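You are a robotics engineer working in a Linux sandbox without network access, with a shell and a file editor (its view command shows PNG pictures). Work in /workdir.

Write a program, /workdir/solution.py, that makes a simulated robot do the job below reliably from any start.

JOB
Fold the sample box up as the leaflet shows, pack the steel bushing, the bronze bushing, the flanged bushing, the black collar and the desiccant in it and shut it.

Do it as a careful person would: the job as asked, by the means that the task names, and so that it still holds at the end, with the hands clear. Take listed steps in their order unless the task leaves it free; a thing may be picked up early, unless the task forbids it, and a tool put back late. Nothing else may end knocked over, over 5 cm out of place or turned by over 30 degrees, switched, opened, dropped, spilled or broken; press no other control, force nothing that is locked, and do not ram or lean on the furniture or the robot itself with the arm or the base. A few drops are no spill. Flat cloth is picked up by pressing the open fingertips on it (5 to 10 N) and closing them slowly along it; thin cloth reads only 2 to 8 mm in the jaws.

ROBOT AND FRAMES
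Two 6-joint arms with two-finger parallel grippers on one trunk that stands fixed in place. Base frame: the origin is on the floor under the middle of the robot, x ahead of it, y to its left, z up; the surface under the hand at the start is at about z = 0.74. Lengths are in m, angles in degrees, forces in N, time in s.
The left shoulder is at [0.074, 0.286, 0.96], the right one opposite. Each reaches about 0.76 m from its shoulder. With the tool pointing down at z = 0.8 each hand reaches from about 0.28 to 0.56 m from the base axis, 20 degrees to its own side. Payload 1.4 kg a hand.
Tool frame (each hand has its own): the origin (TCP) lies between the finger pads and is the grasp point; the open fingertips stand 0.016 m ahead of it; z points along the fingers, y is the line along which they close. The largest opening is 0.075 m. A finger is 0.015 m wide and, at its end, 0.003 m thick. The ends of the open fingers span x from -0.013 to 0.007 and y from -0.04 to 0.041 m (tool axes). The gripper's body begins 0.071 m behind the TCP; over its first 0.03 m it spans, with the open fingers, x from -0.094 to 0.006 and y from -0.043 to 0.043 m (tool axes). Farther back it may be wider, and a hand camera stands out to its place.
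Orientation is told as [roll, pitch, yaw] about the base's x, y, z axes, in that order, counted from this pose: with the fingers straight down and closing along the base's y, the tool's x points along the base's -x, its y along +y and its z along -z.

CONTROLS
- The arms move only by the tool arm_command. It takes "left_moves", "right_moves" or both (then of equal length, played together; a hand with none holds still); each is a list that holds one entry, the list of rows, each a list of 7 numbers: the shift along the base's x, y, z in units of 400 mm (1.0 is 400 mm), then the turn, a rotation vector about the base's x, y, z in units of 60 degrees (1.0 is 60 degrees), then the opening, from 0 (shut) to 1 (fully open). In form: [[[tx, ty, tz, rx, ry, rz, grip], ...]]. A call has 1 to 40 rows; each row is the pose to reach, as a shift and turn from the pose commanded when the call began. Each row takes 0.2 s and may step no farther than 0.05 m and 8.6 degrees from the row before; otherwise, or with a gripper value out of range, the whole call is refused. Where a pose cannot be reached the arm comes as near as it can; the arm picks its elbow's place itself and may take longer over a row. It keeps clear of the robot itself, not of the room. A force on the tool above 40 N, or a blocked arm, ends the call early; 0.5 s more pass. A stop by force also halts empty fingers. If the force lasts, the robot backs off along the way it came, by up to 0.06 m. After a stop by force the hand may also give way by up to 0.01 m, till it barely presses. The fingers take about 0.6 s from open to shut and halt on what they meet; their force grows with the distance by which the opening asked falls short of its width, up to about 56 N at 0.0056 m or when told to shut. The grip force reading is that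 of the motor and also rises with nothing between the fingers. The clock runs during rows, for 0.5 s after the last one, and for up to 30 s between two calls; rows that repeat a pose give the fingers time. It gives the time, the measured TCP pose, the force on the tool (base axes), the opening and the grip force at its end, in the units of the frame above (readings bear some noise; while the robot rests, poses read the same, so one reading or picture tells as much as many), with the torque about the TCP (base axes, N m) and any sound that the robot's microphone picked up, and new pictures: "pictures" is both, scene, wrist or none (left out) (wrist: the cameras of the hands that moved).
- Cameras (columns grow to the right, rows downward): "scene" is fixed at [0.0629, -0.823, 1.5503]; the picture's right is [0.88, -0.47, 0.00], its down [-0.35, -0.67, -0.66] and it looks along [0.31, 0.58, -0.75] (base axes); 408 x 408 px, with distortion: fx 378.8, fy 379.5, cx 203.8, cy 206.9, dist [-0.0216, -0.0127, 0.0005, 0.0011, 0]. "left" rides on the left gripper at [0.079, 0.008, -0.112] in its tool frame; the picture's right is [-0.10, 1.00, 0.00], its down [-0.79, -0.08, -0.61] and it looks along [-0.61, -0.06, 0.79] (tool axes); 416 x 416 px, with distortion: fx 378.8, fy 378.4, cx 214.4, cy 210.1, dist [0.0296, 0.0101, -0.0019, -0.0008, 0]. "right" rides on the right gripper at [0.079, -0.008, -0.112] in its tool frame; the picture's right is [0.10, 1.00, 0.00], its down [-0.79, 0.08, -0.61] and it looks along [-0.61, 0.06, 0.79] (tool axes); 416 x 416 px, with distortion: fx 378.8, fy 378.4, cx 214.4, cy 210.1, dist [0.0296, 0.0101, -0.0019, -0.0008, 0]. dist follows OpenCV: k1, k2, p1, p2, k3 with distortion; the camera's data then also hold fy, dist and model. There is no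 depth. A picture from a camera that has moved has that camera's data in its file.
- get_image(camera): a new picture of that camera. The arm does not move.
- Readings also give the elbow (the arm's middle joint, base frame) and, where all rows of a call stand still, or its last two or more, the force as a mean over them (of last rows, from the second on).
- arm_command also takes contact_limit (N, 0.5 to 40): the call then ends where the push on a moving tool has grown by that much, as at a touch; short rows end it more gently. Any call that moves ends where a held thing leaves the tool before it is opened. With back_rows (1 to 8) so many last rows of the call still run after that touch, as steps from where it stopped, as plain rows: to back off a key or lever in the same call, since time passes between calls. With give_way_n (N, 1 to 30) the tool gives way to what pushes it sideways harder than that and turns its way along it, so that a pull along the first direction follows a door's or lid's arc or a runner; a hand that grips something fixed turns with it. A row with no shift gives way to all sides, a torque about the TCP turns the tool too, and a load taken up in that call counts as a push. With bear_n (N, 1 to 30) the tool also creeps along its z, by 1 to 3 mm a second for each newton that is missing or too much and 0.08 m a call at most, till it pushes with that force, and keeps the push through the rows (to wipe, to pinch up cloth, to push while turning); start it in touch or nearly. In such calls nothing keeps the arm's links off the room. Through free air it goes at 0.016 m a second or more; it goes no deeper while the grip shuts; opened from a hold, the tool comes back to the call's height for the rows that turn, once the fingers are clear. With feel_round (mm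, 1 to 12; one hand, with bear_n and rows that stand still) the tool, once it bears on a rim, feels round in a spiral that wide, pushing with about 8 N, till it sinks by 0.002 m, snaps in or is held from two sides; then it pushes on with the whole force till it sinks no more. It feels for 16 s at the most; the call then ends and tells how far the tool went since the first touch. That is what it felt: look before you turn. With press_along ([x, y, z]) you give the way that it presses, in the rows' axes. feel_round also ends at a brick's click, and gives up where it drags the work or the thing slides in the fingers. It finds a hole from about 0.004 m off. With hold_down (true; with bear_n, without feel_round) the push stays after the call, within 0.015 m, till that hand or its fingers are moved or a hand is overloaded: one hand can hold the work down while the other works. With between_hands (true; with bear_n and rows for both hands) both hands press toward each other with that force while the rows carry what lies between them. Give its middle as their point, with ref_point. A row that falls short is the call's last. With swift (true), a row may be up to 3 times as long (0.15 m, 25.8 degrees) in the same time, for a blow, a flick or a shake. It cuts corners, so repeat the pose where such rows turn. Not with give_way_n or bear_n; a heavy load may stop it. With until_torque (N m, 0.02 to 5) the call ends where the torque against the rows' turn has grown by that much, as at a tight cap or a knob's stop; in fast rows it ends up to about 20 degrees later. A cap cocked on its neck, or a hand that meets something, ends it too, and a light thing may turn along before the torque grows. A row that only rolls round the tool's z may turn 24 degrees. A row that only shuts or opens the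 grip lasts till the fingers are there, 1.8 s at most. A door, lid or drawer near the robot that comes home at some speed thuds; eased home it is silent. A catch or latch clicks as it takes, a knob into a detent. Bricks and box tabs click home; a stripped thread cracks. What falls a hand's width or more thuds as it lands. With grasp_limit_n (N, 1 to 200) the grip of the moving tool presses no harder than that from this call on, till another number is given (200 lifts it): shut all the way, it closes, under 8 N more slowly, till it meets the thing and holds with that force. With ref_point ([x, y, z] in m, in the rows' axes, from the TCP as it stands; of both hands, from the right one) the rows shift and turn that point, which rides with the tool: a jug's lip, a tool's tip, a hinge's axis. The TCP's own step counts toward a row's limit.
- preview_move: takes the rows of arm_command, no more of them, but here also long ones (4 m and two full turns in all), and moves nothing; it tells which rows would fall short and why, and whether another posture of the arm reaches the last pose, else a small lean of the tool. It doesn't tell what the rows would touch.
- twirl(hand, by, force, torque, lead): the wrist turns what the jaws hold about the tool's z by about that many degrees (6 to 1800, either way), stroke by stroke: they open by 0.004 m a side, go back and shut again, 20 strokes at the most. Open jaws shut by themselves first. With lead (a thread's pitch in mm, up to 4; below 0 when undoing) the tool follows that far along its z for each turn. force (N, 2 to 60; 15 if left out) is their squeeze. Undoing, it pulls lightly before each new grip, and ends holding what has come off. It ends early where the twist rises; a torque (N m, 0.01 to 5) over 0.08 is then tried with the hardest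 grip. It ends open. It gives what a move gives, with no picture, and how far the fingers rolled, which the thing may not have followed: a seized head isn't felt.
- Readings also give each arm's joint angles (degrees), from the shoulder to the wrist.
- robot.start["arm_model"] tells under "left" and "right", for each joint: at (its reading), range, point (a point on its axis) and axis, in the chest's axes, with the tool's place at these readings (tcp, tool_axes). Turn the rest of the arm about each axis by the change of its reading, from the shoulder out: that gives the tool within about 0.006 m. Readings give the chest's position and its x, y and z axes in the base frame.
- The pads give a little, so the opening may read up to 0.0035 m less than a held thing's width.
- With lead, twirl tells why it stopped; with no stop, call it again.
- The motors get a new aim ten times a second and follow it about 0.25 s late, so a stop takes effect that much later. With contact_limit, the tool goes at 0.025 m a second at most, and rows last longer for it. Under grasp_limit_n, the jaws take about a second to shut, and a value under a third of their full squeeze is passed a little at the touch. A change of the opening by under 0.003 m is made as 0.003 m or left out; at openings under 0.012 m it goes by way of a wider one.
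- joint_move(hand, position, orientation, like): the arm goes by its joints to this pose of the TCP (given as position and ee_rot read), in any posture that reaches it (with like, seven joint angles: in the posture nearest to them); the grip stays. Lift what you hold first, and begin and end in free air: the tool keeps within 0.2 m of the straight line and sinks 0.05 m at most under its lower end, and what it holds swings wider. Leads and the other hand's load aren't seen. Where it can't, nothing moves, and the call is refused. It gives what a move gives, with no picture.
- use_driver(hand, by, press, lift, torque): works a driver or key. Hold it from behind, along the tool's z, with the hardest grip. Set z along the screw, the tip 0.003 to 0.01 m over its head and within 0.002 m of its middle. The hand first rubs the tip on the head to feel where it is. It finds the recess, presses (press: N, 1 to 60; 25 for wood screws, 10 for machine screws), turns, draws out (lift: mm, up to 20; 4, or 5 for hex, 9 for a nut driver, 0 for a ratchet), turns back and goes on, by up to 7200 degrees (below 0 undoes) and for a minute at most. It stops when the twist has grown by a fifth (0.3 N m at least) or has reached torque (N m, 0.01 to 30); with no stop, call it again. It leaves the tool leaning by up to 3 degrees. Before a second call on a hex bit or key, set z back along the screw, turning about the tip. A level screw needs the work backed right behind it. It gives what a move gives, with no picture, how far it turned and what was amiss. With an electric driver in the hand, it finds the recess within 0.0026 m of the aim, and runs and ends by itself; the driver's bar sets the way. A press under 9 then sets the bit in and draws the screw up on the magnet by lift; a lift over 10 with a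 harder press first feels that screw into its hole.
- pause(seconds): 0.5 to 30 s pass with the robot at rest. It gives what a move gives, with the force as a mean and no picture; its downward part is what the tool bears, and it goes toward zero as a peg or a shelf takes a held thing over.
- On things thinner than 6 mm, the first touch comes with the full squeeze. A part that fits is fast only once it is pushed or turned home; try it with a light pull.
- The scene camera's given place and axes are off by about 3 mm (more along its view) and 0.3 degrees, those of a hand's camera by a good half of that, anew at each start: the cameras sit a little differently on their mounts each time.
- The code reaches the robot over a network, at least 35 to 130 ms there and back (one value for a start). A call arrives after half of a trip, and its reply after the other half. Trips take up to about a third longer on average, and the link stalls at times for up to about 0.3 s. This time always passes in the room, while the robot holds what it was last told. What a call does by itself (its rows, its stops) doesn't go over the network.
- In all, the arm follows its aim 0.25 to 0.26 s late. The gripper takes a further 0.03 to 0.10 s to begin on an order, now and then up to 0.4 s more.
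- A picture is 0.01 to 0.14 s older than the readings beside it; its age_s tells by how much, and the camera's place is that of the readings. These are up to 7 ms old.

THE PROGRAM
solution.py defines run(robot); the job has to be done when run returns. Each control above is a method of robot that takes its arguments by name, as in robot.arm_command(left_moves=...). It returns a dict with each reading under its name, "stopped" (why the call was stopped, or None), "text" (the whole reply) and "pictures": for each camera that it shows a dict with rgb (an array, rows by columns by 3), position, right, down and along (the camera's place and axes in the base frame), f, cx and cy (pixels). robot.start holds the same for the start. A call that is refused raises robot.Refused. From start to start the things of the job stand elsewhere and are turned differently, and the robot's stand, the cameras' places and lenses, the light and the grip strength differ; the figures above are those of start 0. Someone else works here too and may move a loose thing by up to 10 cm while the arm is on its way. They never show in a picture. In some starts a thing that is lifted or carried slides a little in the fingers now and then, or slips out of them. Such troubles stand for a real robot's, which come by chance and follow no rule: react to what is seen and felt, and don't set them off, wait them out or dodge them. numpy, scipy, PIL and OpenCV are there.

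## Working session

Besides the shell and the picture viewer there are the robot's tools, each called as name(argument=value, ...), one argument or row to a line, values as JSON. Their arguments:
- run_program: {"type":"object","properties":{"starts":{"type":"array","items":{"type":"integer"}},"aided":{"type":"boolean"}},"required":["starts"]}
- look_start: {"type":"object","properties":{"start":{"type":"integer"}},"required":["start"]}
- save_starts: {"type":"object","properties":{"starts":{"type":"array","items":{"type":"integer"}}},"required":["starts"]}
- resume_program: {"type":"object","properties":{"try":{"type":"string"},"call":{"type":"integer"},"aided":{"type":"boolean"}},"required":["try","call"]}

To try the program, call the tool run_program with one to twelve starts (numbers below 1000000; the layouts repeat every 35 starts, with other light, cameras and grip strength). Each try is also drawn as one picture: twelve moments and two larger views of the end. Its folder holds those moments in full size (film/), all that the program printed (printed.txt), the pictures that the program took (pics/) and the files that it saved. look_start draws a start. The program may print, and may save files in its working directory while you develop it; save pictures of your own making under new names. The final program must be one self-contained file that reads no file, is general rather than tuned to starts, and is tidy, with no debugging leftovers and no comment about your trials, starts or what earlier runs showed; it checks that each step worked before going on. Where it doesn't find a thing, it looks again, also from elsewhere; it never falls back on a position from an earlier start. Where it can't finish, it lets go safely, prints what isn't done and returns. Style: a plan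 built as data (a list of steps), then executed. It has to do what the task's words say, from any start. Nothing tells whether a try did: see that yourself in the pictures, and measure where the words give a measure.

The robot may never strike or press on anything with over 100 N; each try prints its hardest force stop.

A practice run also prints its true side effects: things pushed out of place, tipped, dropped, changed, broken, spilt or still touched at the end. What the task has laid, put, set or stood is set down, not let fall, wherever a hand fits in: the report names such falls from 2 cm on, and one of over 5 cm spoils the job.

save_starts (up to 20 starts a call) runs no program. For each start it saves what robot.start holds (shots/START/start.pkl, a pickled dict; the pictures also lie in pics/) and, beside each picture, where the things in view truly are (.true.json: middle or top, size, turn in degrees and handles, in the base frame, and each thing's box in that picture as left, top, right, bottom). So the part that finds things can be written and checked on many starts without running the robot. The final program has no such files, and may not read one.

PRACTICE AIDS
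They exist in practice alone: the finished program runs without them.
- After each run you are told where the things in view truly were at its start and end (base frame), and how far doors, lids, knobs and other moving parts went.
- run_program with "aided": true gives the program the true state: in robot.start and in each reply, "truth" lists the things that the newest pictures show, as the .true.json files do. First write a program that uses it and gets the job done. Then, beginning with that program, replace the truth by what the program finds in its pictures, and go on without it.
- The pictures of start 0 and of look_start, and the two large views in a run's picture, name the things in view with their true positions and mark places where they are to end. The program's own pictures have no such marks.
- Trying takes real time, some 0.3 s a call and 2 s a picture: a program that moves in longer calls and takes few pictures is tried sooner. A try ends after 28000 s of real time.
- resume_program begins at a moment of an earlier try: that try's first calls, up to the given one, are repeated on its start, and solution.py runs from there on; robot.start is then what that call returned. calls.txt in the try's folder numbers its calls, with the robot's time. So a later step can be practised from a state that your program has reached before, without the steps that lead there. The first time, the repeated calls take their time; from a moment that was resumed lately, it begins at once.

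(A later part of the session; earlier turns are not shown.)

```bash
cd /workdir; wc -l p*.py dev.py; cat p5_fold.py
```

```text
    53 p0_head.py
   274 p1_arm.py
    80 p2_box.py
   387 p3_see.py
   197 p4_job.py
   302 p5_fold.py
   206 p6_shut.py
   183 p7_pack.py
    84 pre.py
    95 dev.py
  1861 total


# ---------------------------------------------------------------- finding and placing the blank

FLAT_Y, WALLED_Y = -0.29, -0.23                        # the box's place for the right hand alone, and for both hands
FAR_X = 0.39                                           # as far out as lets the right hand round the box's far side
LOCK_X = 0.41                                          # as far in as keeps the left hand off the trunk at the front wall


def find_blank(job):
    job.park(job.left)
    job.park(job.right)
    job.search(job.right, 180)


def calibrate(job, name):
    """Learns from pictures of the blank how far the hand truly is from where it is read."""
    hand = job.alone(job.hands[name])
    views = job.telling_views(hand, 8, (0.22, 0.31))
    job.sight.find_fingertips(views)
    job.expect(1, 0.3)
    if not job.digest(views):
        job.search(hand)
        raise Trouble(f'the {name} camera does not find the blank')


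def find_table_edge(job):
    """The table ends at the first line toward the robot along which most of the pictures change colour."""
    hand, xs = job.alone(job.right), np.arange(0.36, 0.22, -0.002)
    poses = [next(job.viewpoints(hand, np.array([0.3, y, TABLE]), 0.32), None) for y in (-0.4, -0.2, 0)]
    views = [job.view_from(hand, w) for w in poses if w] + [job.view('scene')]
    for view in views:
        job.sight.place(view)
    steps = np.array([view.steps_along(xs) for view in views])
    votes = cv2.dilate(np.uint8(steps > 0.1), np.ones((1, 7), np.uint8)).sum(0)
    edge = votes > np.isfinite(steps).sum(0) / 2
    job.table_edge = xs[np.argmax(edge)] - 0.01 if edge.any() else xs[-1]


def drag(job, goal, press=12):
    """Slides the flat blank to the goal under the open fingertips. It follows only half their turn, and only while it slides."""
    hand, box = job.right, job.box
    on = lambda spot: dict(p=box.at(*spot, CARD), R=box.R @ DOWN, grip=OPEN)
    spot = hand.choose([(-20, -50), (-40, -70), (-45, -120), (-45, -180)], lambda s: [above(on(s), 60), on(s)])[0]
    job.arrive(hand, lambda: above(on(spot), 30))
    spin = np.clip(-box.yaw, -24, 24)
    shift = goal + turn(Z, box.yaw + 0.8 * spin) @ [*spot, CARD] * MM - on(spot)['p']
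    loop, share = 0.025 * (abs(spin) > 10 + 100 * np.linalg.norm(shift)), np.linspace(0, 1, 18)
    path = [on(spot)['p'] + 1.06 * shift * f + loop * (turn(Z, 360 * f) @ Y - Y) for f in share]
    way = [dict(p=p, R=turn(Z, box.yaw + 2.2 * spin * f) @ DOWN, push=press * (0.43 * unit(p - last) - Z))
           for last, p, f in zip(path, path[1:], share[1:])]
    hand.move(above(on(spot), 6), settle=1)
    hand.bear(on(spot), press)
    hand.persist(dict(way[0], rows=2), *way[1:], dict(rows=2), step=0.014)
    hand.move(dict(push=NONE, rows=2), above(way[-1], 90, push=NONE))
    job.expect(8 + 100 * np.linalg.norm(shift), 1.5 + 0.25 * abs(spin))
    box.origin, box.yaw = goal, box.yaw + 0.8 * spin
    job.digest([job.view('scene')])


def slide(job, goal, name='far side'):
    """Pinches a raised side, which stands it upright, and slides the box by it to the goal, if there is one."""
    hand, box, wall = job.right, job.box, Crease(job, name)
    grasp = lambda z: wall.free(26 * cos(wall.start), z, 0, grip=36)
    moved = lambda w: dict(p=w['p'], R=w['R']) if goal is None else dict(p=goal + box.local(w['p']) * MM, R=box.R.T @ w['R'])
    wall.choose(lambda: [grasp(70), grasp(26), moved(grasp(27)), moved(grasp(70))])
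    job.arrive(hand, lambda: grasp(64))
    hand.move(grasp(26))
    hand.pinch(25, 1, 7, name)
    if goal is not None:
        hand.move(moved(grasp(27)), step=0.015, twist=3, settle=1)
    hand.jaws(30)
    hand.move(moved(grasp(80)))
    if goal is not None:
        box.origin, box.yaw = goal, 0.
    front = box.angle['front']
    job.expect(4, 2, {name: (max(83, wall.start), 80, 90), **({'front': (front, front - 20, front + 4)} if 5 < front < 70 else {})})


def place_box(job, side, y):
    """Brings the box square to where a hand can work on that side of it with the table under its fingers."""
    far, front = FAR_X + job.right.arm.shift[0], min(LOCK_X + job.left.arm.shift[0], job.table_edge + 0.21)
    x = {'far': far, 'near': np.clip(job.table_edge + 0.127, far, 0.445), 'front': front}[side]
    walled = job.box.angle['far side'] > 70
    for _ in range(6):
        if abs(job.box.origin[0] - x) < 0.013 and abs(job.box.origin[1] - y) < 0.016 and abs(job.box.yaw) < (5 if walled else 15):
            return
        job.alone(job.right)
        (slide if walled else drag)(job, np.array([x, y, TABLE]))
        job.look(job.right)
    raise Trouble('the box does not slide into place')


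# ---------------------------------------------------------------- folding panels up from the table

# name: a point of the hinge, the length from there (mm), the side it is worked from,
# the angle at which it must come to rest, and how far it is first bent over for that
CREASES = {
    'far side': ((96.5, 0), 47.3, 'far', 82, 147),
    'near side': ((-96.5, 0), 47.3, 'near', 82, 158),
    'inner': ((-22, 132), 49.5, 'far', 70, 132),
    'front': ((-12, 81.6), 55.3, 'far', 28, 80),
    'far wing': ((91.9, -219), 38.1, 'far', 84, 150),
    'near wing': ((-91.9, -219), 38.1, 'near', 84, 154),
    'flap': ((-20, -281.5), 38.5, 'near', 80, 144),
}


class Crease:
    """The right hand across a hinge. x runs outward from the hinge and z up, in mm; roll leans the hand inward."""

    def __init__(self, job, name):
        self.job, self.hand, self.box, self.name = job, job.right, job.box, name
        self.hinge, self.length = CREASES[name][:2]
        self.out = np.array([*PANELS[name][2], 0.])
        self.start = max(0., self.box.angle[name] + (self.box.angle['top'] if name == 'inner' else 0))
        self.camera, self.pitch, self.set = 1, 0, False

    def free(self, x, z, roll, **more):
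        """The middle between the fingertips at x, z."""
        down, side = self.out * sin(roll) - Z * cos(roll), np.cross(self.out, Z) * self.camera
        R = self.box.R @ np.array([side, np.cross(down, side), down]).T @ turn(Y, self.pitch)
        p = self.box.at([*self.hinge, z + 5.5 * abs(sin(self.pitch))] + self.out * x)
        return {'p': p, 'R': R, 'push': NONE, **more}

    def planted(self, inset, roll, width, press=0, **more):
        """The inner fingertip presses on the card, inset from the hinge."""
        x, z = -inset + width / 2 * cos(roll), CARD + width / 2 * sin(roll)
        return self.free(x, z, roll, **{'push': -press * Z, 'at': self.camera * width / 2, **more})

    def choose(self, poses):
        """Settles which way round the hand stands and how it leans along the hinge; gives how many poses are in reach."""
        def stood(stance):
            self.pitch, self.camera = stance
            return poses()
        (self.pitch, self.camera), n = self.hand.choose([(p, c) for p in (0, 8, -8, 16, -16) for c in (1, -1)], stood)
        return n

    def expect(self, angle, high):
        """The inner wall shares its angle with the wall's top, which takes the first part of it."""
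        top = min(0.8 * angle, 24) if self.name == 'inner' else 0
        self.job.expect(7, 1.5, {self.name: (angle - top, 0, high), **({'top': (top, 0, 36)} if top else {})})

    def prise(self, inset=7, squeeze=14, span=44, press=24):
        """One fingertip holds the card down by the hinge; the other squeezes the panel's edge and levers it up."""
        hand, L, start, level = self.hand, self.length, self.start, -3
        touch = (L * cos(start) + inset) * cos(level) + (L * sin(start) - CARD) * sin(level)
        wide = lambda up: above(self.planted(inset, level, touch + 7, grip=touch + 7), up)

        def lifted(angle):
            edge, up = np.array([inset + L * cos(angle), L * sin(angle) - CARD]), L * sin(start)
            width, push = np.sqrt(edge @ edge - up ** 2), -press * (Z + 0.15 * self.box.R @ self.out)
            return self.planted(inset, angle_of(*edge) - angle_of(width, up), width, push=push, rows=4)

        angles, slipped = start + np.arange(14, span + 1, 6), L - (4.2 if squeeze > 10 else 10)
        n = self.choose(lambda: [wide(60), wide(0)] + [lifted(a) for a in angles]) - 2
        self.job.arrive(hand, lambda: wide(18))
        hand.move(wide(10), settle=1)
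        self.expect(0.4 * span, 36)
        hand.bear(wide(3), press, self.camera * touch / 4)
        hand.persist(dict(p=self.planted(inset, level, touch)['p'], grip=slipped - 0.8, rows=3), dict(rows=2), grasp_limit_n=squeeze)
        for angle in angles[:max(n, 2)]:
            hand.persist(lifted(angle), dict(rows=12))
            if hand.arm.width < slipped:
                break
        else:
            hand.wait(10)
        hand.persist(self.planted(inset, 8, OPEN, press, grip=OPEN, ramp=True, rows=6), dict(push=NONE, rows=2),
                     above(self.planted(inset, 0, OPEN), 60))

    def straddle(self, inset=10, press=20):
        """Like prise for the front wall, which the outer finger takes by the foot of the standing inner wall."""
        hand, box, L, start = self.hand, self.box, self.length, self.start
        level = -3 if start < 5 else -1.5

        def lifted(angle):
            corner, up = np.array([inset + L * cos(angle), L * sin(angle)]), L * sin(start)
            width = np.sqrt(corner @ corner - up ** 2)
            push = -press * (Z + 0.15 * box.R @ self.out)
            return self.planted(inset, angle_of(*corner) - angle_of(width, up) + level, width, push=push, rows=3)

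        def over(up):
            edge = box.local(box.on('inner', 0, 185, 0)[0])[1] - self.hinge[1]
            return above(self.planted(min(inset, 68 - edge) if up > 20 else inset, 0, OPEN, grip=OPEN), up)

        angles = np.arange(start, 26 if start < 5 else 80, 4)
        angles = angles[:self.choose(lambda: [over(85)] + [lifted(a) for a in angles]) - 1]
        self.job.arrive(hand, lambda: over(80), height=90)
        hand.move(over(30), above(self.planted(inset, level, OPEN), 10), settle=1)
        self.job.expect(8, 2, {'front': (0.6 * (angles[-1] - 10), 0, 50), 'inner': (box.angle['inner'], 60, 85)})
        hand.bear(above(self.planted(inset, level, OPEN), 3), press, self.camera * OPEN / 4)
        hand.persist(dict(p=lifted(start)['p'], grip=0, rows=3), dict(rows=4), grasp_limit_n=8)
        hand.persist(*[lifted(a) for a in angles])
        hand.wait(10)
        rest = max(start, 0.64 * (angles[-1] - 10)) + 3
        hand.persist(*[lifted(a) for a in np.linspace(angles[-1], rest, 4)])
        hand.persist(dict(push=NONE, rows=2), above(hand.here(), 3, grip=OPEN, rows=4), above(self.planted(inset, 0, OPEN), 95))

    def bend(self, over):
        """The jaws close over the raised edge while the hand rises, which stands the panel up; leaning on sets the crease."""
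        hand, L, start = self.hand, self.length, self.start
        bite = min(L * 0.45, L * sin(start))
        radius, deep = L - bite - 2, bite > 12
        gap = lambda a: min(L, (bite + CARD * cos(a)) * cos(a) / sin(a) + CARD * sin(a))
        rise = lambda a: self.free(L * cos(a) - gap(a) / 2, L * sin(a) - bite + 1.5, 0 if a > 30 else -2,
                                   push=-np.interp(a, [35, 50], [7, 3]) * Z, at=0)
        astride = lambda up: above(rise(start), up, push=NONE, grip=min(OPEN, gap(start) + 24))
        lean = lambda a: self.free(-radius * sin(a), radius * cos(a), a, push=-(9 if self.name == 'inner' else 3) * Z, at=0)
        rolls = np.arange(over - 90, 0, -3)[::-1] if deep else []
        self.choose(lambda: [astride(60), astride(0), rise(90)] + [lean(a) for a in rolls if a < 46 or start > 40])
        self.job.arrive(hand, lambda: astride(bite + 12))
        hand.move(dict(astride(0), rows=3), settle=1)
        self.expect(*((max(start, 0.64 * (over - 14)), 92) if deep else (26, 55)))
        hand.persist(dict(rise(start), rows=4), dict(grip=0, rows=8, ramp=True), grasp_limit_n=40)
        for angle in np.linspace(start, 90 if deep else 50, 5)[1:]:
            if hand.arm.width > 4.5:
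                hand.persist(dict(rise(angle), rows=3))
        if deep:
            radius = np.clip(self.box.local(hand.arm.pose()[0])[2] - 2, 8, radius + 4)
            rolls = rolls[:max(1, hand.arm.reach([lean(a) for a in rolls if a < 28 or radius > 15]))]
            hand.persist(dict(lean(0), rows=3), *[lean(a) for a in rolls])
        self.set = deep and rolls[-1] > 50 and hand.arm.width < 4.5
        hand.wait(15)
        hand.persist(*[lean(a) for a in rolls[::-2]], lean(-5) if deep else {})
        hand.persist(dict(grip=50, push=NONE, rows=3), self.free(10, 75, 0))

    def sweep(self, over, press=24):
        """One fingertip stands on the card well inside the hinge; the other sweeps the panel far over."""
        hand, inset = self.hand, min(1.25 * self.length, 66 - self.length * cos(self.start))
        stood = lambda width, press: self.planted(inset, np.interp(width - inset, [-6, 17], [roll, 6]), width, press, grip=width)
        for roll in (30, 26, 22, 18):
            widths = np.arange(inset * sin(over) / sin(over - roll), OPEN - 3, 4)[::-1]
            if self.choose(lambda: [above(stood(OPEN, 0), 60), stood(OPEN, 0), stood(inset - 6, 0), stood(widths[-1], 0)]) == 4:
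                break
        self.job.arrive(hand, lambda: above(stood(OPEN, 0), 56))
        hand.move(above(stood(OPEN, 0), 10), settle=1)
        self.expect(85, 95)
        hand.bear(above(stood(OPEN, 0), 3), press, self.camera * OPEN / 2)
        hand.persist(*[dict(stood(width, press), rows=3) for width in widths], dict(rows=4), grasp_limit_n=14)
        self.set = hand.arm.width < widths[-1] + 5
        hand.wait(15)
        hand.persist(*[dict(stood(width, press), rows=2) for width in widths[-2::-1]], stood(OPEN, press), dict(push=NONE, rows=2),
                     above(stood(OPEN, 0), 60))


def fold_up(job, name, y):
    """Raises a panel stage by stage, and bends it over farther and farther till it stays up."""
    side, goal, over, firm = *CREASES[name][2:], name in ('inner', 'front')
    for _ in range(12):
        if firm and Crease(job, name).start > goal:
            return
        place_box(job, side, y)
        crease = Crease(job, name)
        job.alone(job.right)
        if name == 'front':
            crease.straddle()
        elif name == 'inner' and crease.start < 20:
            crease.prise(15, *((11, 32) if crease.start < 3 else (8, 70)))
        elif crease.length * sin(crease.start) < 4.6:
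            crease.prise()
        elif side == 'near' and name != 'flap' and crease.start > 64:
            crease.sweep(over)
        else:
            crease.bend(over)
        job.look(job.right)
        firm = firm or crease.set
        if crease.start > 64 or crease.set:
            goal, over = goal - 0.5, min(over + np.clip(3 + (goal - Crease(job, name).start) / 0.64, 0, 8), 165)
    raise Trouble(f'the {name} does not stay up')


def fold_ear(job, side, end):
    """Pinches an ear and turns it in, while bearing on the base's other corner so that the blank cannot spin."""
    hand, box, name = job.alone(job.right), job.box, f'{side} {end} ear'
    sx, sy = (-1 if side == 'near' else 1), (1 if end == 'front' else -1)

    def pose(angle, press=0, lean=88):
        p, R = box.on(name, sx * 122, sy * (113 + 5 * sx), **{name.replace(' ', '_'): angle, f'{side}_side': lean})
        camera = unit(R[:, 1] * [1, 1, 0]) * sx * sy
        moment = np.cross(box.at(sx * 96.5, -sy * 81.6, 0) - p, -press * Z)
        return dict(p=p, R=np.array([camera, np.cross(-Z, camera), -Z]).T, push=-press * Z, at=0, moment=moment)

    for _ in range(4):
        if box.angle[name] > 77:
            return
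        place_box(job, side, FLAT_Y)
        start, lean = box.angle[name], box.angle[f'{side} side']
        job.arrive(hand, lambda: above(pose(start, 0, lean), 35, grip=40))
        hand.move(pose(start, 0, lean), settle=1)
        hand.pinch(56, 1, 7, name)
        low, yaw = (hand.arm.pose()[0] - hand.here()['p'])[2] / MM, box.yaw
        way = [above(pose(angle, 6), min(low, 2)) for angle in np.arange(start, 143, 5)]
        way = way[:max(1, hand.arm.reach(way))]
        job.expect(5, 2.5, {name: (82, 0, 88), f'{side} side': (83, 78, 88)})
        hand.move(dict(way[0], rows=4), *way)
        hand.wait(10)
        hand.move(*way[:-12:-1])
        hand.persist(dict(push=NONE, moment=NONE, rows=3), dict(grip=24, rows=4), above(hand.here(), 55))
        job.look(hand)
        if abs(box.yaw - yaw) > 5:
            job.sight.settle(name, min(box.angle[name], max(start, 83 - 0.8 * abs(box.yaw - yaw))), 4)
    raise Trouble(f'the {name} does not stay in')
```

```bash
cd /workdir; cat ts.sh; cat mk.sh; cat dev.py; HIDE='ns\|fs\|nfe\|ffe\|nbe\|fbe' sh ts.sh 094_start4 16 | head -120
```

```text
# sh ts.sh folder step [grep-v] : compact trace of one plan step
a=$(grep "^ *[0-9][0-9]* $2 [a-z].* call" runs/$1/log.txt | awk '{print $NF}'); b=$(grep "^ *[0-9][0-9]* $(($2+1)) [a-z].*call" runs/$1/log.txt | awk '{print $NF}')
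echo == $1; sh tr.sh $1 $a ${b:-99999} 300 | grep -v "arrive\|slide\|drag${3:+\\|$3}" | sed "s/ \(${HIDE:-nbe\|fbe}\)=[-0-9]*//g; s/^\([0-9]*\) [0-9]* /\1 /; s/:[0-9]*//g; s/  */ /g" | cut -c1-120
# sh mk.sh            -> final program;  sh mk.sh dev LAST TRIES [folder step] -> with logging
cat p0_head.py p1_arm.py p2_box.py p3_see.py p4_job.py p5_fold.py p6_shut.py p7_pack.py > solution.py
if [ "$1" = dev ]; then cat dev.py >> solution.py; echo "LAST,TRIES=${2:-99},${3:-3}" >> solution.py
 if [ -n "$4" ]; then d=$(ls -d /workdir/runs/$4); echo "RESUME=('$d',$5)" >> solution.py; echo $d; grep -h "^ *[0-9][0-9]* $5 [a-z].*call" $d/log.txt; else echo "RESUME=None" >> solution.py; fi; fi


# ================================================================ DEV ONLY
import pickle, time, traceback, os
np.set_printoptions(precision=1,suppress=True,linewidth=200)
TN={'right side':'near side','left side':'far side','right front ear':'near front ear','left front ear':'far front ear','right back ear':'near back ear','left back ear':'far back ear','front wall':'front','wall top':'top','inner wall':'inner','back wall':'back','lid':'lid','right lid wing':'near wing','left lid wing':'far wing','lid flap':'flap'}
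SHORT={'near side':'ns','far side':'fs','near front ear':'nfe','far front ear':'ffe','near back ear':'nbe','far back ear':'fbe','front':'fr','top':'top','inner':'in','back':'bk','lid':'lid','near wing':'nw','far wing':'fw','flap':'fl'}
TRUE=Box(); TRUE.tilt=0; TRUE.parts={}; TRUE.seen=[]; TRUE.time=0; LOG=[]; SEEN=[]; T0=time.process_time()
def log(*a):
    with open('log.txt','a') as f: print('%4d'%TRUE.time,*a,file=f)
def truth_into(box,things):
    d={x['name']:x for x in things or []}; box.seen=[]
    box.parts.update({n:(np.array(d[n]['centre']),d[n].get('tilt')) for n in PARTS if n in d})
    for k,v in TN.items():
        if 'sample box '+k in d: box.angle[v]=d['sample box '+k]['now']; box.seen.append(v)
    if 'sample box' not in d: return
    box.tilt=d['sample box']['tilt']; A=[[0,0]];B=[d['sample box']['centre'][:2]]
    for k,v in {'back wall':[0,-.0816],'front wall':[0,.0816],'right side':[-.0965,0],'left side':[.0965,0]}.items():
        if 'sample box '+k in d: A.append(v);B.append(d['sample box '+k]['pivot'][:2])
    A=np.array(A)@[1,1j];B=np.array(B)@[1,1j]
    r=np.sum((B-B.mean())*np.conj(A-A.mean())) if len(A)>2 else np.exp(1j*np.radians(d['sample box']['yaw']-180))
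    r/=abs(r); t=B.mean()-r*A.mean(); box.origin=np.array([t.real,t.imag,TABLE]); box.yaw=np.degrees(np.angle(r))
def state(box,names=None):
    return '|%.0f %.0f %.1f %d| '%(*box.origin[:2]*1000,box.yaw,getattr(box,'tilt',0))+' '.join('%s=%.0f'%(SHORT[k],box.angle[k]) for k in (names or HINGES) if names or abs(box.angle[k])>1.5)
class Spy:
    def __init__(s,robot): s.r,s.start,s.Refused,s.n=robot,robot.start,robot.Refused,0
    def __getattr__(s,name):
        def call(**k):
            s.n+=1; r=getattr(s.r,name)(**k); TRUE.time=r.get('time_s',TRUE.time); truth_into(TRUE,r.get('truth'))
            if r.get('heard'): log('  heard',r['heard'])
            cut=r.get('stopped') or next((r[x] for x in r if 'reach' in x),None)
            if cut: log('  cut',[f.name for f in traceback.extract_stack()[-6:-3]],str(cut)[:150])
            if name=='arm_command':
                h='left' if 'left_moves' in k else 'right'; job=s.job; b=TRUE if 'truth' in r else job.box
                with open('trace.txt','a') as f: print(s.n,'%.0f'%TRUE.time,h[0],'/'.join('%s:%d'%(x.name,x.lineno) for x in [y for y in traceback.extract_stack()[-7:-2] if y.name not in('move','persist','send','attempt','f','run','fold_up')][-2:]),job.box.local(np.array(r[h+'_position'])).round().astype(int),'w%.1f g%.0f'%(r[h+'_grip_width']*1000,r[h+'_grasp_force']),np.round(r[h+'_contact_force']).astype(int),state(b),file=f)
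            return r
        return call
_digest,_spot,_attempt,_view,_choose=Job.digest,Job.spot_parts,attempt,Job.view,Hand.choose
def dev_view(job,name):
    pic=job.robot.get_image(camera=name)['pictures'][name]; v=View(name,pic,job.arms)
    v.record=(name,dict(pic,rgb=cv2.imencode('.png',pic['rgb'])[1]),{h:(a.q.copy(),a.side.copy(),a.width) for h,a in job.arms.items()}); return v
def dev_digest(job,views):
    x,cov,doubts=job.sight.get(),job.sight.cov.copy(),dict(job.doubts); got=[]; up=job.sight.update
    job.sight.update=lambda *a:got.append(up(*a)) or got[0]
    ok=_digest(job,views); del job.sight.update; b=job.box
    SEEN.append(dict(t=TRUE.time,x=x,cov=cov,doubts=doubts,views=[v.record for v in views],after=job.sight.get(),true=(TRUE.origin,TRUE.yaw,dict(TRUE.angle),list(TRUE.seen))))
    names=[n for n in HINGES if n in doubts or (n in TRUE.seen and abs(b.angle[n]-TRUE.angle[n])>3)] if len(views)>1 else []
    log('  see#%d'%(len(SEEN)-1),views[0].name[0]+str(len(views)),'mis%.2f'%got[0],'' if ok else 'REJECT','d%d,%d,%.1f'%(*((b.origin-TRUE.origin)[:2]*1000).round(),b.yaw-TRUE.yaw) if TRUE.seen else state(b,['lid']),
        *(['at %d,%d,%d'%(*TRUE.origin[:2]*1000,TRUE.yaw)] if names else []),*['%s=%.0f~%.0f/%.0f%s'%(SHORT[n],b.angle[n],np.degrees(np.sqrt(job.sight.cov.diagonal()[48+HINGES.index(n)])),TRUE.angle[n],'' if n in TRUE.seen else '?') for n in names])
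    return ok
def dev_spot(job,views,names,floor=TABLE):
    f=_spot(job,views,names,floor)
    SEEN.append(dict(t=TRUE.time,x=job.sight.get(),views=[v.record for v in views[-3:]],names=names,floor=floor,parts=dict(TRUE.parts)))
    log('  parts#%d'%(len(SEEN)-1),views[0].name[0]+str(len(views)),*['%s:%s'%(n[:5],'%d,%d'%tuple((f[n]-(TRUE.parts[n][0][:2] if n in TRUE.parts else 0))*1000) if n in f else '-') for n in names]); return f
_sp=Job.sight_part
def dev_sp(job,hand,name,xy,floor=0):
    v=job.view(hand.name); job.view=lambda n:v; f=_sp(job,hand,name,xy,floor); del job.view
    SEEN.append(dict(t=TRUE.time,x=job.sight.get(),views=[v.record],names=[name],floor=TABLE+floor*MM,parts=dict(TRUE.parts)))
    log('  part#%d'%(len(SEEN)-1),hand.name[0],name[:5],'-' if f is None else '%d,%d moved %d'%(*(f-(TRUE.parts[name][0][:2] if name in TRUE.parts else 0))*1000,np.linalg.norm(f-xy)*1000)); return f
Job.sight_part=dev_sp
def dev_choose(hand,options,poses):
    o,n=_choose(hand,options,poses); m=len(poses(o))
    if n<m: log('  reach',o,n,m)
    return o,n
Job.view,Job.digest,Job.spot_parts,Hand.choose=dev_view,dev_digest,dev_spot,dev_choose
_take=Job.take; JOINT=[]
def dev_take(job,reply):
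    r=_take(job,reply)
    JOINT.append((job.robot.n,[f.name for f in traceback.extract_stack()[-5:-1]],{h:dict(aim=a.aim.copy(),q=a.q.copy(),wanted=getattr(a,'wanted',a.q).copy(),side=a.side.copy(),push=a.push.copy(),tip=job.box.local(a.pose()[0]),goal=job.box.local(a.goal[0]) if a.goal else None,offset=a.offset.copy()) for h,a in job.arms.items()})); return r
Job.take=dev_take
def dump(job): return dict(adrift={h:a.adrift for h,a in job.hands.items()},arms={h:dict(a.__dict__) for h,a in job.arms.items()},box=dict(job.box.__dict__),errors=job.sight.errors,cov=job.sight.cov,true=dict(TRUE.__dict__),job={k:getattr(job,k) for k in('parts','doubts','heard','table_edge','packed')})
def run(robot):
    first=0; robot=Spy(robot)
    if RESUME:
        folder,first=RESUME; robot.start=pickle.load(open(folder+'/start.pkl','rb')); S=pickle.load(open(f'{folder}/state{first}.pkl','rb'))
    pickle.dump(robot.start,open('start.pkl','wb')); truth_into(TRUE,robot.start.get('truth')); job=robot.job=Job(robot)
    if RESUME:
        for h,a in job.arms.items(): a.__dict__.update(S['arms'][h]); job.hands[h].adrift=S.get('adrift',{}).get(h,True)
        job.box.__dict__.update(S['box']); job.sight.errors,job.sight.cov=S['errors'],S['cov']; job.__dict__.update(S['job']); TRUE.__dict__.update(S['true']); robot.n=S['n']
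    def logged(step):
        def f(job,*a):
            try: return step(job,*a)
            except (Trouble,robot.Refused) as e: log('  TROUBLE',str(e)[:200]); print('%d:'%number,str(e)[:90]); raise
        return f
    try:
        for number,(title,step,*arguments) in list(enumerate(PLAN))[first:LAST+1]:
            job.take(robot.pause(seconds=0.5)); pickle.dump(dict(dump(job),n=robot.n),open(f'state{number}.pkl','wb')); log(number,title,'call',robot.n,'edge %.3f'%job.table_edge if number==3 else '')
            g=globals(); wrapped=logged(step); keep=g[step.__name__]
            if step.__name__ in('find_blank','calibrate'): g[step.__name__]=wrapped
            trouble=_attempt(job,wrapped,arguments,TRIES); g[step.__name__]=keep
            if trouble: print('FAILED',number,title); break
        else:
            job.take(robot.pause(seconds=0.5)); pickle.dump(dict(dump(job),n=robot.n),open(f'state{number+1}.pkl','wb')); log(number+1,'end call',robot.n)
    finally:
        pickle.dump(SEEN,open('seen.pkl','wb')); pickle.dump(JOINT,open('joint.pkl','wb')); print('t%d cpu%d'%(TRUE.time,time.process_time()-T0),state(TRUE if TRUE.seen else job.box))
== 094_start4
780 r prise [ -12 -288 29] w54.3 g0 [1 0 2] |380 -233 1.2 0| fr=89 top=89 in=90 nw=90
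781 r prise [ -14 -287 27] w54.3 g0 [ 4 -3 -1] |380 -233 1.2 0| fr=89 top=89 in=90 nw=90
782 r prise/bear [ -14 -287 19] w54.0 g0 [ 0 2 27] |380 -233 1.2 0| fr=89 top=89 in=90 nw=90
783 r prise [ -14 -283 18] w46.4 g14 [ 3 -2 25] |380 -235 1.2 0| fr=89 top=89 in=90 nw=90
784 r prise [ -15 -279 20] w46.0 g11 [ 2 -6 22] |380 -235 1.2 0| fr=89 top=89 in=90 fl=14 nw=90
785 r prise [ -15 -278 20] w45.6 g9 [ 1 -6 22] |380 -235 1.0 0| fr=89 top=89 in=90 fl=20 nw=90
786 r prise [ -16 -276 21] w44.5 g12 [ 1 -6 23] |380 -234 1.2 0| fr=89 top=89 in=90 fl=26 nw=90
787 r prise [ -15 -275 21] w44.1 g9 [ 1 -5 21] |380 -234 1.2 0| fr=89 top=89 in=90 fl=32 nw=90
788 r prise [ -13 -278 21] w35.0 g7 [ 0 -6 18] |381 -232 1.1 0| fr=89 top=89 in=90 fl=34 nw=90
789 r prise [ -13 -276 21] w35.0 g7 [-1 -6 19] |381 -232 1.1 0| fr=89 top=89 in=90 fl=38 nw=90
791 r prise [ -6 -306 80] w74.9 g0 [ 1 -1 -1] |381 -232 1.1 0| fr=89 top=89 in=90 fl=15 nw=90
800 r bend [ -14 -285 19] w63.1 g0 [0 0 4] |381 -232 1.1 0| fr=89 top=89 in=90 fl=15 nw=90
801 r bend [ -14 -285 19] w63.1 g0 [ 5 -3 1] |381 -232 1.1 0| fr=89 top=89 in=90 fl=15 nw=90
802 r bend [ -12 -287 29] w17.5 g28 [ 0 -1 11] |380 -229 1.7 0| fr=89 top=89 in=90 fl=37 nw=90
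803 r bend [ -13 -287 36] w11.8 g26 [-1 0 9] |380 -229 1.7 0| fr=89 top=89 in=90 fl=48 nw=90
804 r bend [ -13 -284 38] w10.3 g28 [ 4 -3 11] |380 -229 1.7 0| fr=89 top=89 in=90 fl=54 nw=90
805 r bend [ -13 -280 42] w6.8 g29 [ 4 -2 8] |380 -229 1.7 0| fr=89 top=89 in=90 fl=65 nw=90
806 r bend [ -14 -271 46] w2.3 g32 [4 0 5] |380 -229 1.7 0| fr=89 top=89 in=90 fl=84 nw=90
808 r bend [ -15 -270 46] w2.3 g31 [ 4 -2 4] |380 -229 1.4 0| fr=89 top=89 in=90 fl=85 nw=90
809 r bend [ -6 -277 92] w50.2 g0 [-1 0 0] |380 -225 1.6 0| fr=89 top=89 in=90 fl=49 nw=90
818 r bend [ -15 -287 27] w47.9 g0 [1 0 2] |380 -225 1.6 0| fr=89 top=89 in=90 fl=49 nw=90
819 r bend [ -16 -285 27] w47.9 g0 [ 4 -3 -2] |380 -225 1.6 0| fr=89 top=89 in=90 fl=49 nw=90
820 r bend [ -20 -276 21] w2.3 g33 [-1 1 5] |380 -231 1.4 0| fr=89 top=89 in=90 fl=86 nw=90
821 r bend [ -19 -254 17] w2.7 g35 [ 4 -2 4] |375 -212 2.9 0| fr=89 top=89 in=90 fl=109 nw=90
823 r bend [ -16 -271 22] w2.3 g34 [-4 3 2] |386 -226 1.1 0| fr=89 top=88 in=91 fl=85 nw=90
824 r bend [ -11 -278 92] w49.8 g0 [-2 0 -2] |385 -226 1.4 0| fr=89 top=88 in=91 fl=66 nw=90
833 r bend [ -14 -280 35] w35.3 g0 [0 0 1] |385 -226 1.4 0| fr=89 top=88 in=91 fl=66 nw=90
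834 r bend [ -14 -280 35] w35.3 g0 [ 4 -2 -2] |385 -226 1.4 0| fr=89 top=88 in=91 fl=66 nw=90
835 r bend [ -17 -277 30] w2.3 g33 [0 1 4] |384 -232 1.4 0| fr=89 top=88 in=91 fl=89 nw=90
836 r bend [ -17 -262 22] w2.3 g34 [ 3 -2 2] |382 -226 2.0 0| fr=89 top=88 in=91 fl=116 nw=90
838 r bend [ -15 -273 30] w2.3 g34 [-3 3 5] |385 -227 1.8 0| fr=89 top=88 in=91 fl=86 nw=90
839 r bend [ -11 -279 90] w50.2 g0 [-2 -1 -2] |385 -227 1.8 0| fr=89 top=88 in=91 fl=69 nw=90
848 r bend [ -15 -279 35] w34.2 g0 [0 1 1] |385 -227 1.8 0| fr=89 top=88 in=91 fl=69 nw=90
849 r bend [ -14 -278 37] w34.2 g0 [-4 2 0] |385 -227 1.8 0| fr=89 top=88 in=91 fl=69 nw=90
850 r bend [ -18 -275 31] w2.3 g34 [-5 2 2] |383 -232 2.1 0| fr=89 top=88 in=91 fl=88 nw=90
851 r bend [ -18 -262 23] w2.3 g34 [ 3 -1 3] |382 -228 2.6 0| fr=89 top=88 in=91 fl=115 nw=90
853 r bend [ -16 -275 31] w2.3 g33 [-3 2 5] |385 -230 2.4 0| fr=89 top=88 in=91 fl=86 nw=90
854 r bend [ -11 -278 91] w49.8 g0 [ 0 0 -2] |385 -230 2.4 0| fr=89 top=88 in=91 fl=69 nw=90
863 r bend [ -13 -278 36] w33.8 g0 [ 0 -1 2] |385 -230 2.4 0| fr=89 top=88 in=91 fl=69 nw=90
864 r bend [ -16 -276 33] w33.8 g0 [ 4 -3 -2] |385 -230 2.4 0| fr=89 top=88 in=91 fl=69 nw=90
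865 r bend [ -15 -275 30] w2.3 g33 [-1 1 2] |384 -235 2.4 0| fr=89 top=88 in=91 fl=89 nw=90
866 r bend [ -16 -263 23] w2.3 g33 [ 2 -2 3] |383 -231 2.6 0| fr=89 top=88 in=91 fl=114 nw=90
868 r bend [ -14 -273 31] w2.3 g32 [-5 2 5] |385 -231 2.4 0| fr=89 top=88 in=91 fl=85 nw=90
869 r bend [ -11 -279 91] w50.2 g0 [ 0 0 -2] |385 -231 2.4 0| fr=89 top=88 in=91 fl=69 nw=90
878 r bend [ -13 -277 36] w33.1 g0 [0 0 2] |385 -231 2.4 0| fr=89 top=88 in=91 fl=69 nw=90
879 r bend [ -16 -276 37] w33.1 g0 [-4 3 -1] |385 -231 2.4 0| fr=89 top=88 in=91 fl=69 nw=90
880 r bend [ -20 -272 31] w2.3 g33 [-1 0 3] |383 -234 2.6 0| fr=89 top=88 in=91 fl=89 nw=90
881 r bend [ -19 -261 23] w2.3 g33 [ 2 -1 2] |381 -233 3.3 0| fr=89 top=88 in=91 fl=116 nw=90
883 r bend [ -17 -272 31] w2.3 g33 [-4 3 6] |383 -233 2.9 0| fr=89 top=88 in=91 fl=86 nw=90
884 r bend [ -14 -278 91] w50.2 g0 [-1 1 -2] |383 -233 2.9 0| fr=89 top=88 in=91 fl=69 nw=90
893 r bend [ -12 -279 37] w33.8 g0 [0 0 2] |383 -233 2.9 0| fr=89 top=88 in=91 fl=69 nw=90
894 r bend [ -13 -279 37] w33.8 g0 [ 4 -2 -1] |383 -233 2.9 0| fr=89 top=88 in=91 fl=69 nw=90
895 r bend [ -14 -276 29] w2.3 g33 [-2 1 4] |380 -239 3.7 0| fr=89 top=88 in=91 fl=89 nw=90
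896 r bend [ -15 -262 21] w2.3 g33 [ 4 -1 3] |380 -234 3.7 0| fr=89 top=88 in=91 fl=116 nw=90
898 r bend [ -13 -273 30] w2.3 g33 [-4 4 5] |382 -234 3.6 0| fr=89 top=88 in=91 fl=86 nw=90
899 r bend [ -11 -277 91] w50.2 g0 [ 0 0 -2] |382 -234 3.6 0| fr=89 top=88 in=91 fl=69 nw=90
908 r bend [ -13 -279 35] w33.8 g0 [0 0 2] |382 -234 3.6 0| fr=89 top=88 in=91 fl=69 nw=90
909 r bend [ -16 -278 36] w33.8 g0 [-2 1 -3] |382 -234 3.6 0| fr=89 top=88 in=91 fl=69 nw=90
910 r bend [ -21 -272 30] w2.3 g33 [ 2 -2 4] |378 -236 3.9 0| fr=89 top=88 in=91 fl=88 nw=90
911 r bend [ -20 -262 22] w2.3 g34 [ 2 -2 4] |380 -235 4.1 0| fr=89 top=88 in=91 fl=116 nw=90
913 r bend [ -17 -274 31] w2.3 g33 [-5 2 5] |381 -236 3.9 0| fr=89 top=88 in=91 fl=86 nw=90
914 r bend [ -11 -278 91] w49.8 g0 [ 0 -1 -2] |381 -236 3.9 0| fr=89 top=88 in=91 fl=69 nw=90
923 r bend [ -13 -278 36] w33.8 g0 [1 1 2] |381 -236 3.9 0| fr=89 top=88 in=91 fl=69 nw=90
924 r bend [ -14 -279 36] w33.8 g0 [1 0 1] |381 -236 3.9 0| fr=89 top=88 in=91 fl=69 nw=90
925 r bend [ -14 -277 30] w2.3 g34 [0 0 4] |379 -242 4.6 0| fr=89 top=88 in=91 fl=89 nw=90
926 r bend [ -13 -264 21] w2.3 g34 [ 3 -2 3] |382 -240 4.2 0| fr=89 top=88 in=91 fl=117 nw=90
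928 r bend [ -12 -275 30] w2.3 g33 [-4 3 6] |382 -239 4.2 0| fr=89 top=88 in=91 fl=86 nw=90
929 r bend [ -9 -280 89] w50.5 g0 [ 0 0 -1] |382 -239 4.2 0| fr=89 top=88 in=91 fl=69 nw=90
938 r bend [ -13 -280 36] w33.1 g0 [ 0 -1 3] |382 -239 4.2 0| fr=89 top=88 in=91 fl=69 nw=90
939 r bend [ -15 -277 33] w33.1 g0 [ 4 -3 -1] |382 -239 4.2 0| fr=89 top=88 in=91 fl=69 nw=90
940 r bend [ -15 -275 31] w2.3 g33 [-5 2 3] |381 -244 4.4 0| fr=89 top=88 in=91 fl=89 nw=90
941 r bend [ -13 -262 23] w2.3 g33 [ 2 -2 1] |383 -240 4.4 0| fr=89 top=88 in=91 fl=116 nw=90
943 r bend [ -12 -274 32] w2.3 g34 [-3 3 5] |384 -240 4.2 0| fr=89 top=88 in=91 fl=86 nw=90
944 r bend [ -11 -279 91] w49.8 g0 [ 0 -1 -2] |384 -240 4.2 0| fr=89 top=88 in=91 fl=69 nw=90
953 r bend [ -12 -277 35] w33.4 g0 [0 0 1] |384 -240 4.2 0| fr=89 top=88 in=91 fl=69 nw=90
954 r bend [ -14 -276 36] w33.4 g0 [ 0 0 -2] |384 -240 4.2 0| fr=89 top=88 in=91 fl=69 nw=90
955 r bend [ -17 -272 31] w2.3 g33 [ 1 -1 3] |382 -243 4.8 0| fr=89 top=88 in=91 fl=88 nw=90
956 r bend [ -17 -262 23] w2.3 g33 [ 2 -1 4] |383 -242 4.4 0| fr=89 top=88 in=91 fl=116 nw=90
958 r bend [ -16 -274 32] w2.3 g34 [-5 3 5] |383 -242 4.8 0| fr=89 top=88 in=91 fl=86 nw=90
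959 r bend [ -10 -278 91] w50.2 g0 [-1 0 -1] |383 -242 4.8 0| fr=89 top=88 in=91 fl=69 nw=90
975 r bend [ -13 -280 37] w33.1 g0 [0 0 2] |383 -242 4.8 0| fr=89 top=88 in=91 fl=69 nw=90
976 r bend [ -15 -278 33] w33.1 g0 [ 4 -4 -1] |383 -242 4.8 0| fr=89 top=88 in=91 fl=69 nw=90
977 r bend [ -15 -277 32] w2.3 g34 [0 0 3] |383 -249 4.5 0| fr=89 top=88 in=91 fl=90 nw=90
978 r bend [ -14 -262 24] w2.3 g33 [ 3 -2 2] |385 -244 4.7 0| fr=89 top=88 in=91 fl=117 nw=90
980 r bend [ -11 -276 33] w2.3 g33 [-3 3 4] |386 -245 4.7 0| fr=89 top=88 in=91 fl=86 nw=90
981 r bend [ -10 -277 90] w50.2 g0 [-1 -2 -2] |386 -245 4.7 0| fr=89 top=88 in=91 fl=69 nw=90
991 r pinch/jaws [100 -3 36] w2.3 g28 [-1 1 3] |388 -245 4.5 0| fr=89 top=88 in=91 fl=69 nw=90
1004 r bend [ -14 -280 35] w34.6 g0 [-1 0 2] |385 -226 0.3 0| fr=89 top=88 in=91 fl=69 nw=90
1005 r bend [ -17 -276 32] w34.6 g0 [ 4 -2 -2] |385 -226 0.3 0| fr=89 top=88 in=91 fl=69 nw=90
1006 r bend [ -15 -275 30] w2.3 g33 [-2 1 4] |381 -231 1.2 0| fr=89 top=88 in=91 fl=89 nw=90
1007 r bend [ -16 -262 23] w2.3 g33 [ 2 -1 2] |381 -226 1.2 0| fr=89 top=88 in=91 fl=115 nw=90
1009 r bend [ -13 -275 31] w2.3 g34 [-4 2 6] |385 -229 0.9 0| fr=89 top=88 in=91 fl=86 nw=90
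1010 r bend [ -9 -279 91] w50.2 g0 [ 0 -1 -2] |385 -229 0.9 0| fr=89 top=88 in=91 fl=69 nw=90
1019 r bend [ -12 -276 36] w33.1 g0 [-1 0 2] |385 -229 0.9 0| fr=89 top=88 in=91 fl=69 nw=90
1020 r bend [ -13 -277 36] w33.1 g0 [ 4 -1 -1] |385 -229 0.9 0| fr=89 top=88 in=91 fl=69 nw=90
1021 r bend [ -13 -274 30] w2.3 g34 [-2 0 2] |382 -234 1.2 0| fr=89 top=88 in=91 fl=89 nw=90
1022 r bend [ -14 -264 23] w2.3 g33 [ 3 -2 2] |382 -232 1.3 0| fr=89 top=88 in=91 fl=115 nw=90
1024 r bend [ -13 -273 31] w2.3 g34 [-3 2 6] |384 -231 1.0 0| fr=89 top=88 in=91 fl=86 nw=90
1025 r bend [ -10 -277 90] w50.5 g0 [-1 0 -2] |384 -231 1.0 0| fr=89 top=88 in=91 fl=69 nw=90
1034 r bend [ -12 -276 36] w33.1 g0 [1 0 2] |384 -231 1.0 0| fr=89 top=88 in=91 fl=69 nw=90
1035 r bend [ -13 -276 35] w33.1 g0 [ 5 -2 0] |384 -231 1.0 0| fr=89 top=88 in=91 fl=69 nw=90
1036 r bend [ -13 -275 32] w2.3 g33 [0 1 3] |383 -236 1.3 0| fr=89 top=88 in=91 fl=89 nw=90
1037 r bend [ -13 -261 25] w2.3 g33 [ 3 -2 3] |386 -233 0.7 0| fr=89 top=88 in=91 fl=117 nw=90
1039 r bend [ -12 -273 33] w2.3 g33 [-3 3 5] |385 -233 0.7 0| fr=89 top=88 in=91 fl=85 nw=90
1040 r bend [ -10 -277 91] w50.5 g0 [ 0 0 -2] |385 -233 0.7 0| fr=89 top=88 in=91 fl=69 nw=90
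1049 r bend [ -12 -277 35] w33.4 g0 [0 0 3] |385 -233 0.7 0| fr=89 top=88 in=91 fl=69 nw=90
1050 r bend [ -14 -277 35] w33.4 g0 [ 2 -1 -2] |385 -233 0.7 0| fr=89 top=88 in=91 fl=69 nw=90
1051 r bend [ -16 -276 28] w2.3 g32 [-2 0 3] |386 -239 0.7 0| fr=89 top=88 in=91 fl=89 nw=90
1052 r bend [ -16 -263 21] w2.3 g32 [ 3 -2 1] |383 -234 1.1 0| fr=89 top=88 in=91 fl=116 nw=90
1054 r bend [ -15 -272 29] w2.3 g33 [-3 3 5] |383 -233 1.1 0| fr=89 top=88 in=91 fl=85 nw=90
1055 r bend [ -9 -278 90] w50.2 g0 [-1 0 -2] |383 -233 1.1 0| fr=89 top=88 in=91 fl=69 nw=90
1064 r bend [ -12 -278 36] w33.4 g0 [ 0 -1 2] |383 -233 1.1 0| fr=89 top=88 in=91 fl=69 nw=90
1065 r bend [ -14 -276 34] w33.4 g0 [ 4 -3 -1] |383 -233 1.1 0| fr=89 top=88 in=91 fl=69 nw=90
1066 r bend [ -14 -274 29] w2.3 g33 [ 1 -1 4] |381 -239 1.6 0| fr=89 top=88 in=91 fl=89 nw=90
1067 r bend [ -15 -261 22] w2.3 g33 [ 2 -1 2] |380 -234 1.8 0| fr=89 top=88 in=91 fl=116 nw=90
1069 r bend [ -12 -274 30] w2.3 g34 [-3 3 6] |384 -237 1.5 0| fr=89 top=88 in=91 fl=86 nw=90
1070 r bend [ -12 -277 90] w49.8 g0 [-1 0 -3] |384 -237 1.5 0| fr=89 top=88 in=91 fl=69 nw=90
1079 r bend [ -13 -276 36] w33.1 g0 [0 0 2] |384 -237 1.5 0| fr=89 top=88 in=91 fl=69 nw=90
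1080 r bend [ -12 -276 36] w33.1 g0 [ 5 -2 -1] |384 -237 1.5 0| fr=89 top=88 in=91 fl=69 nw=90
```

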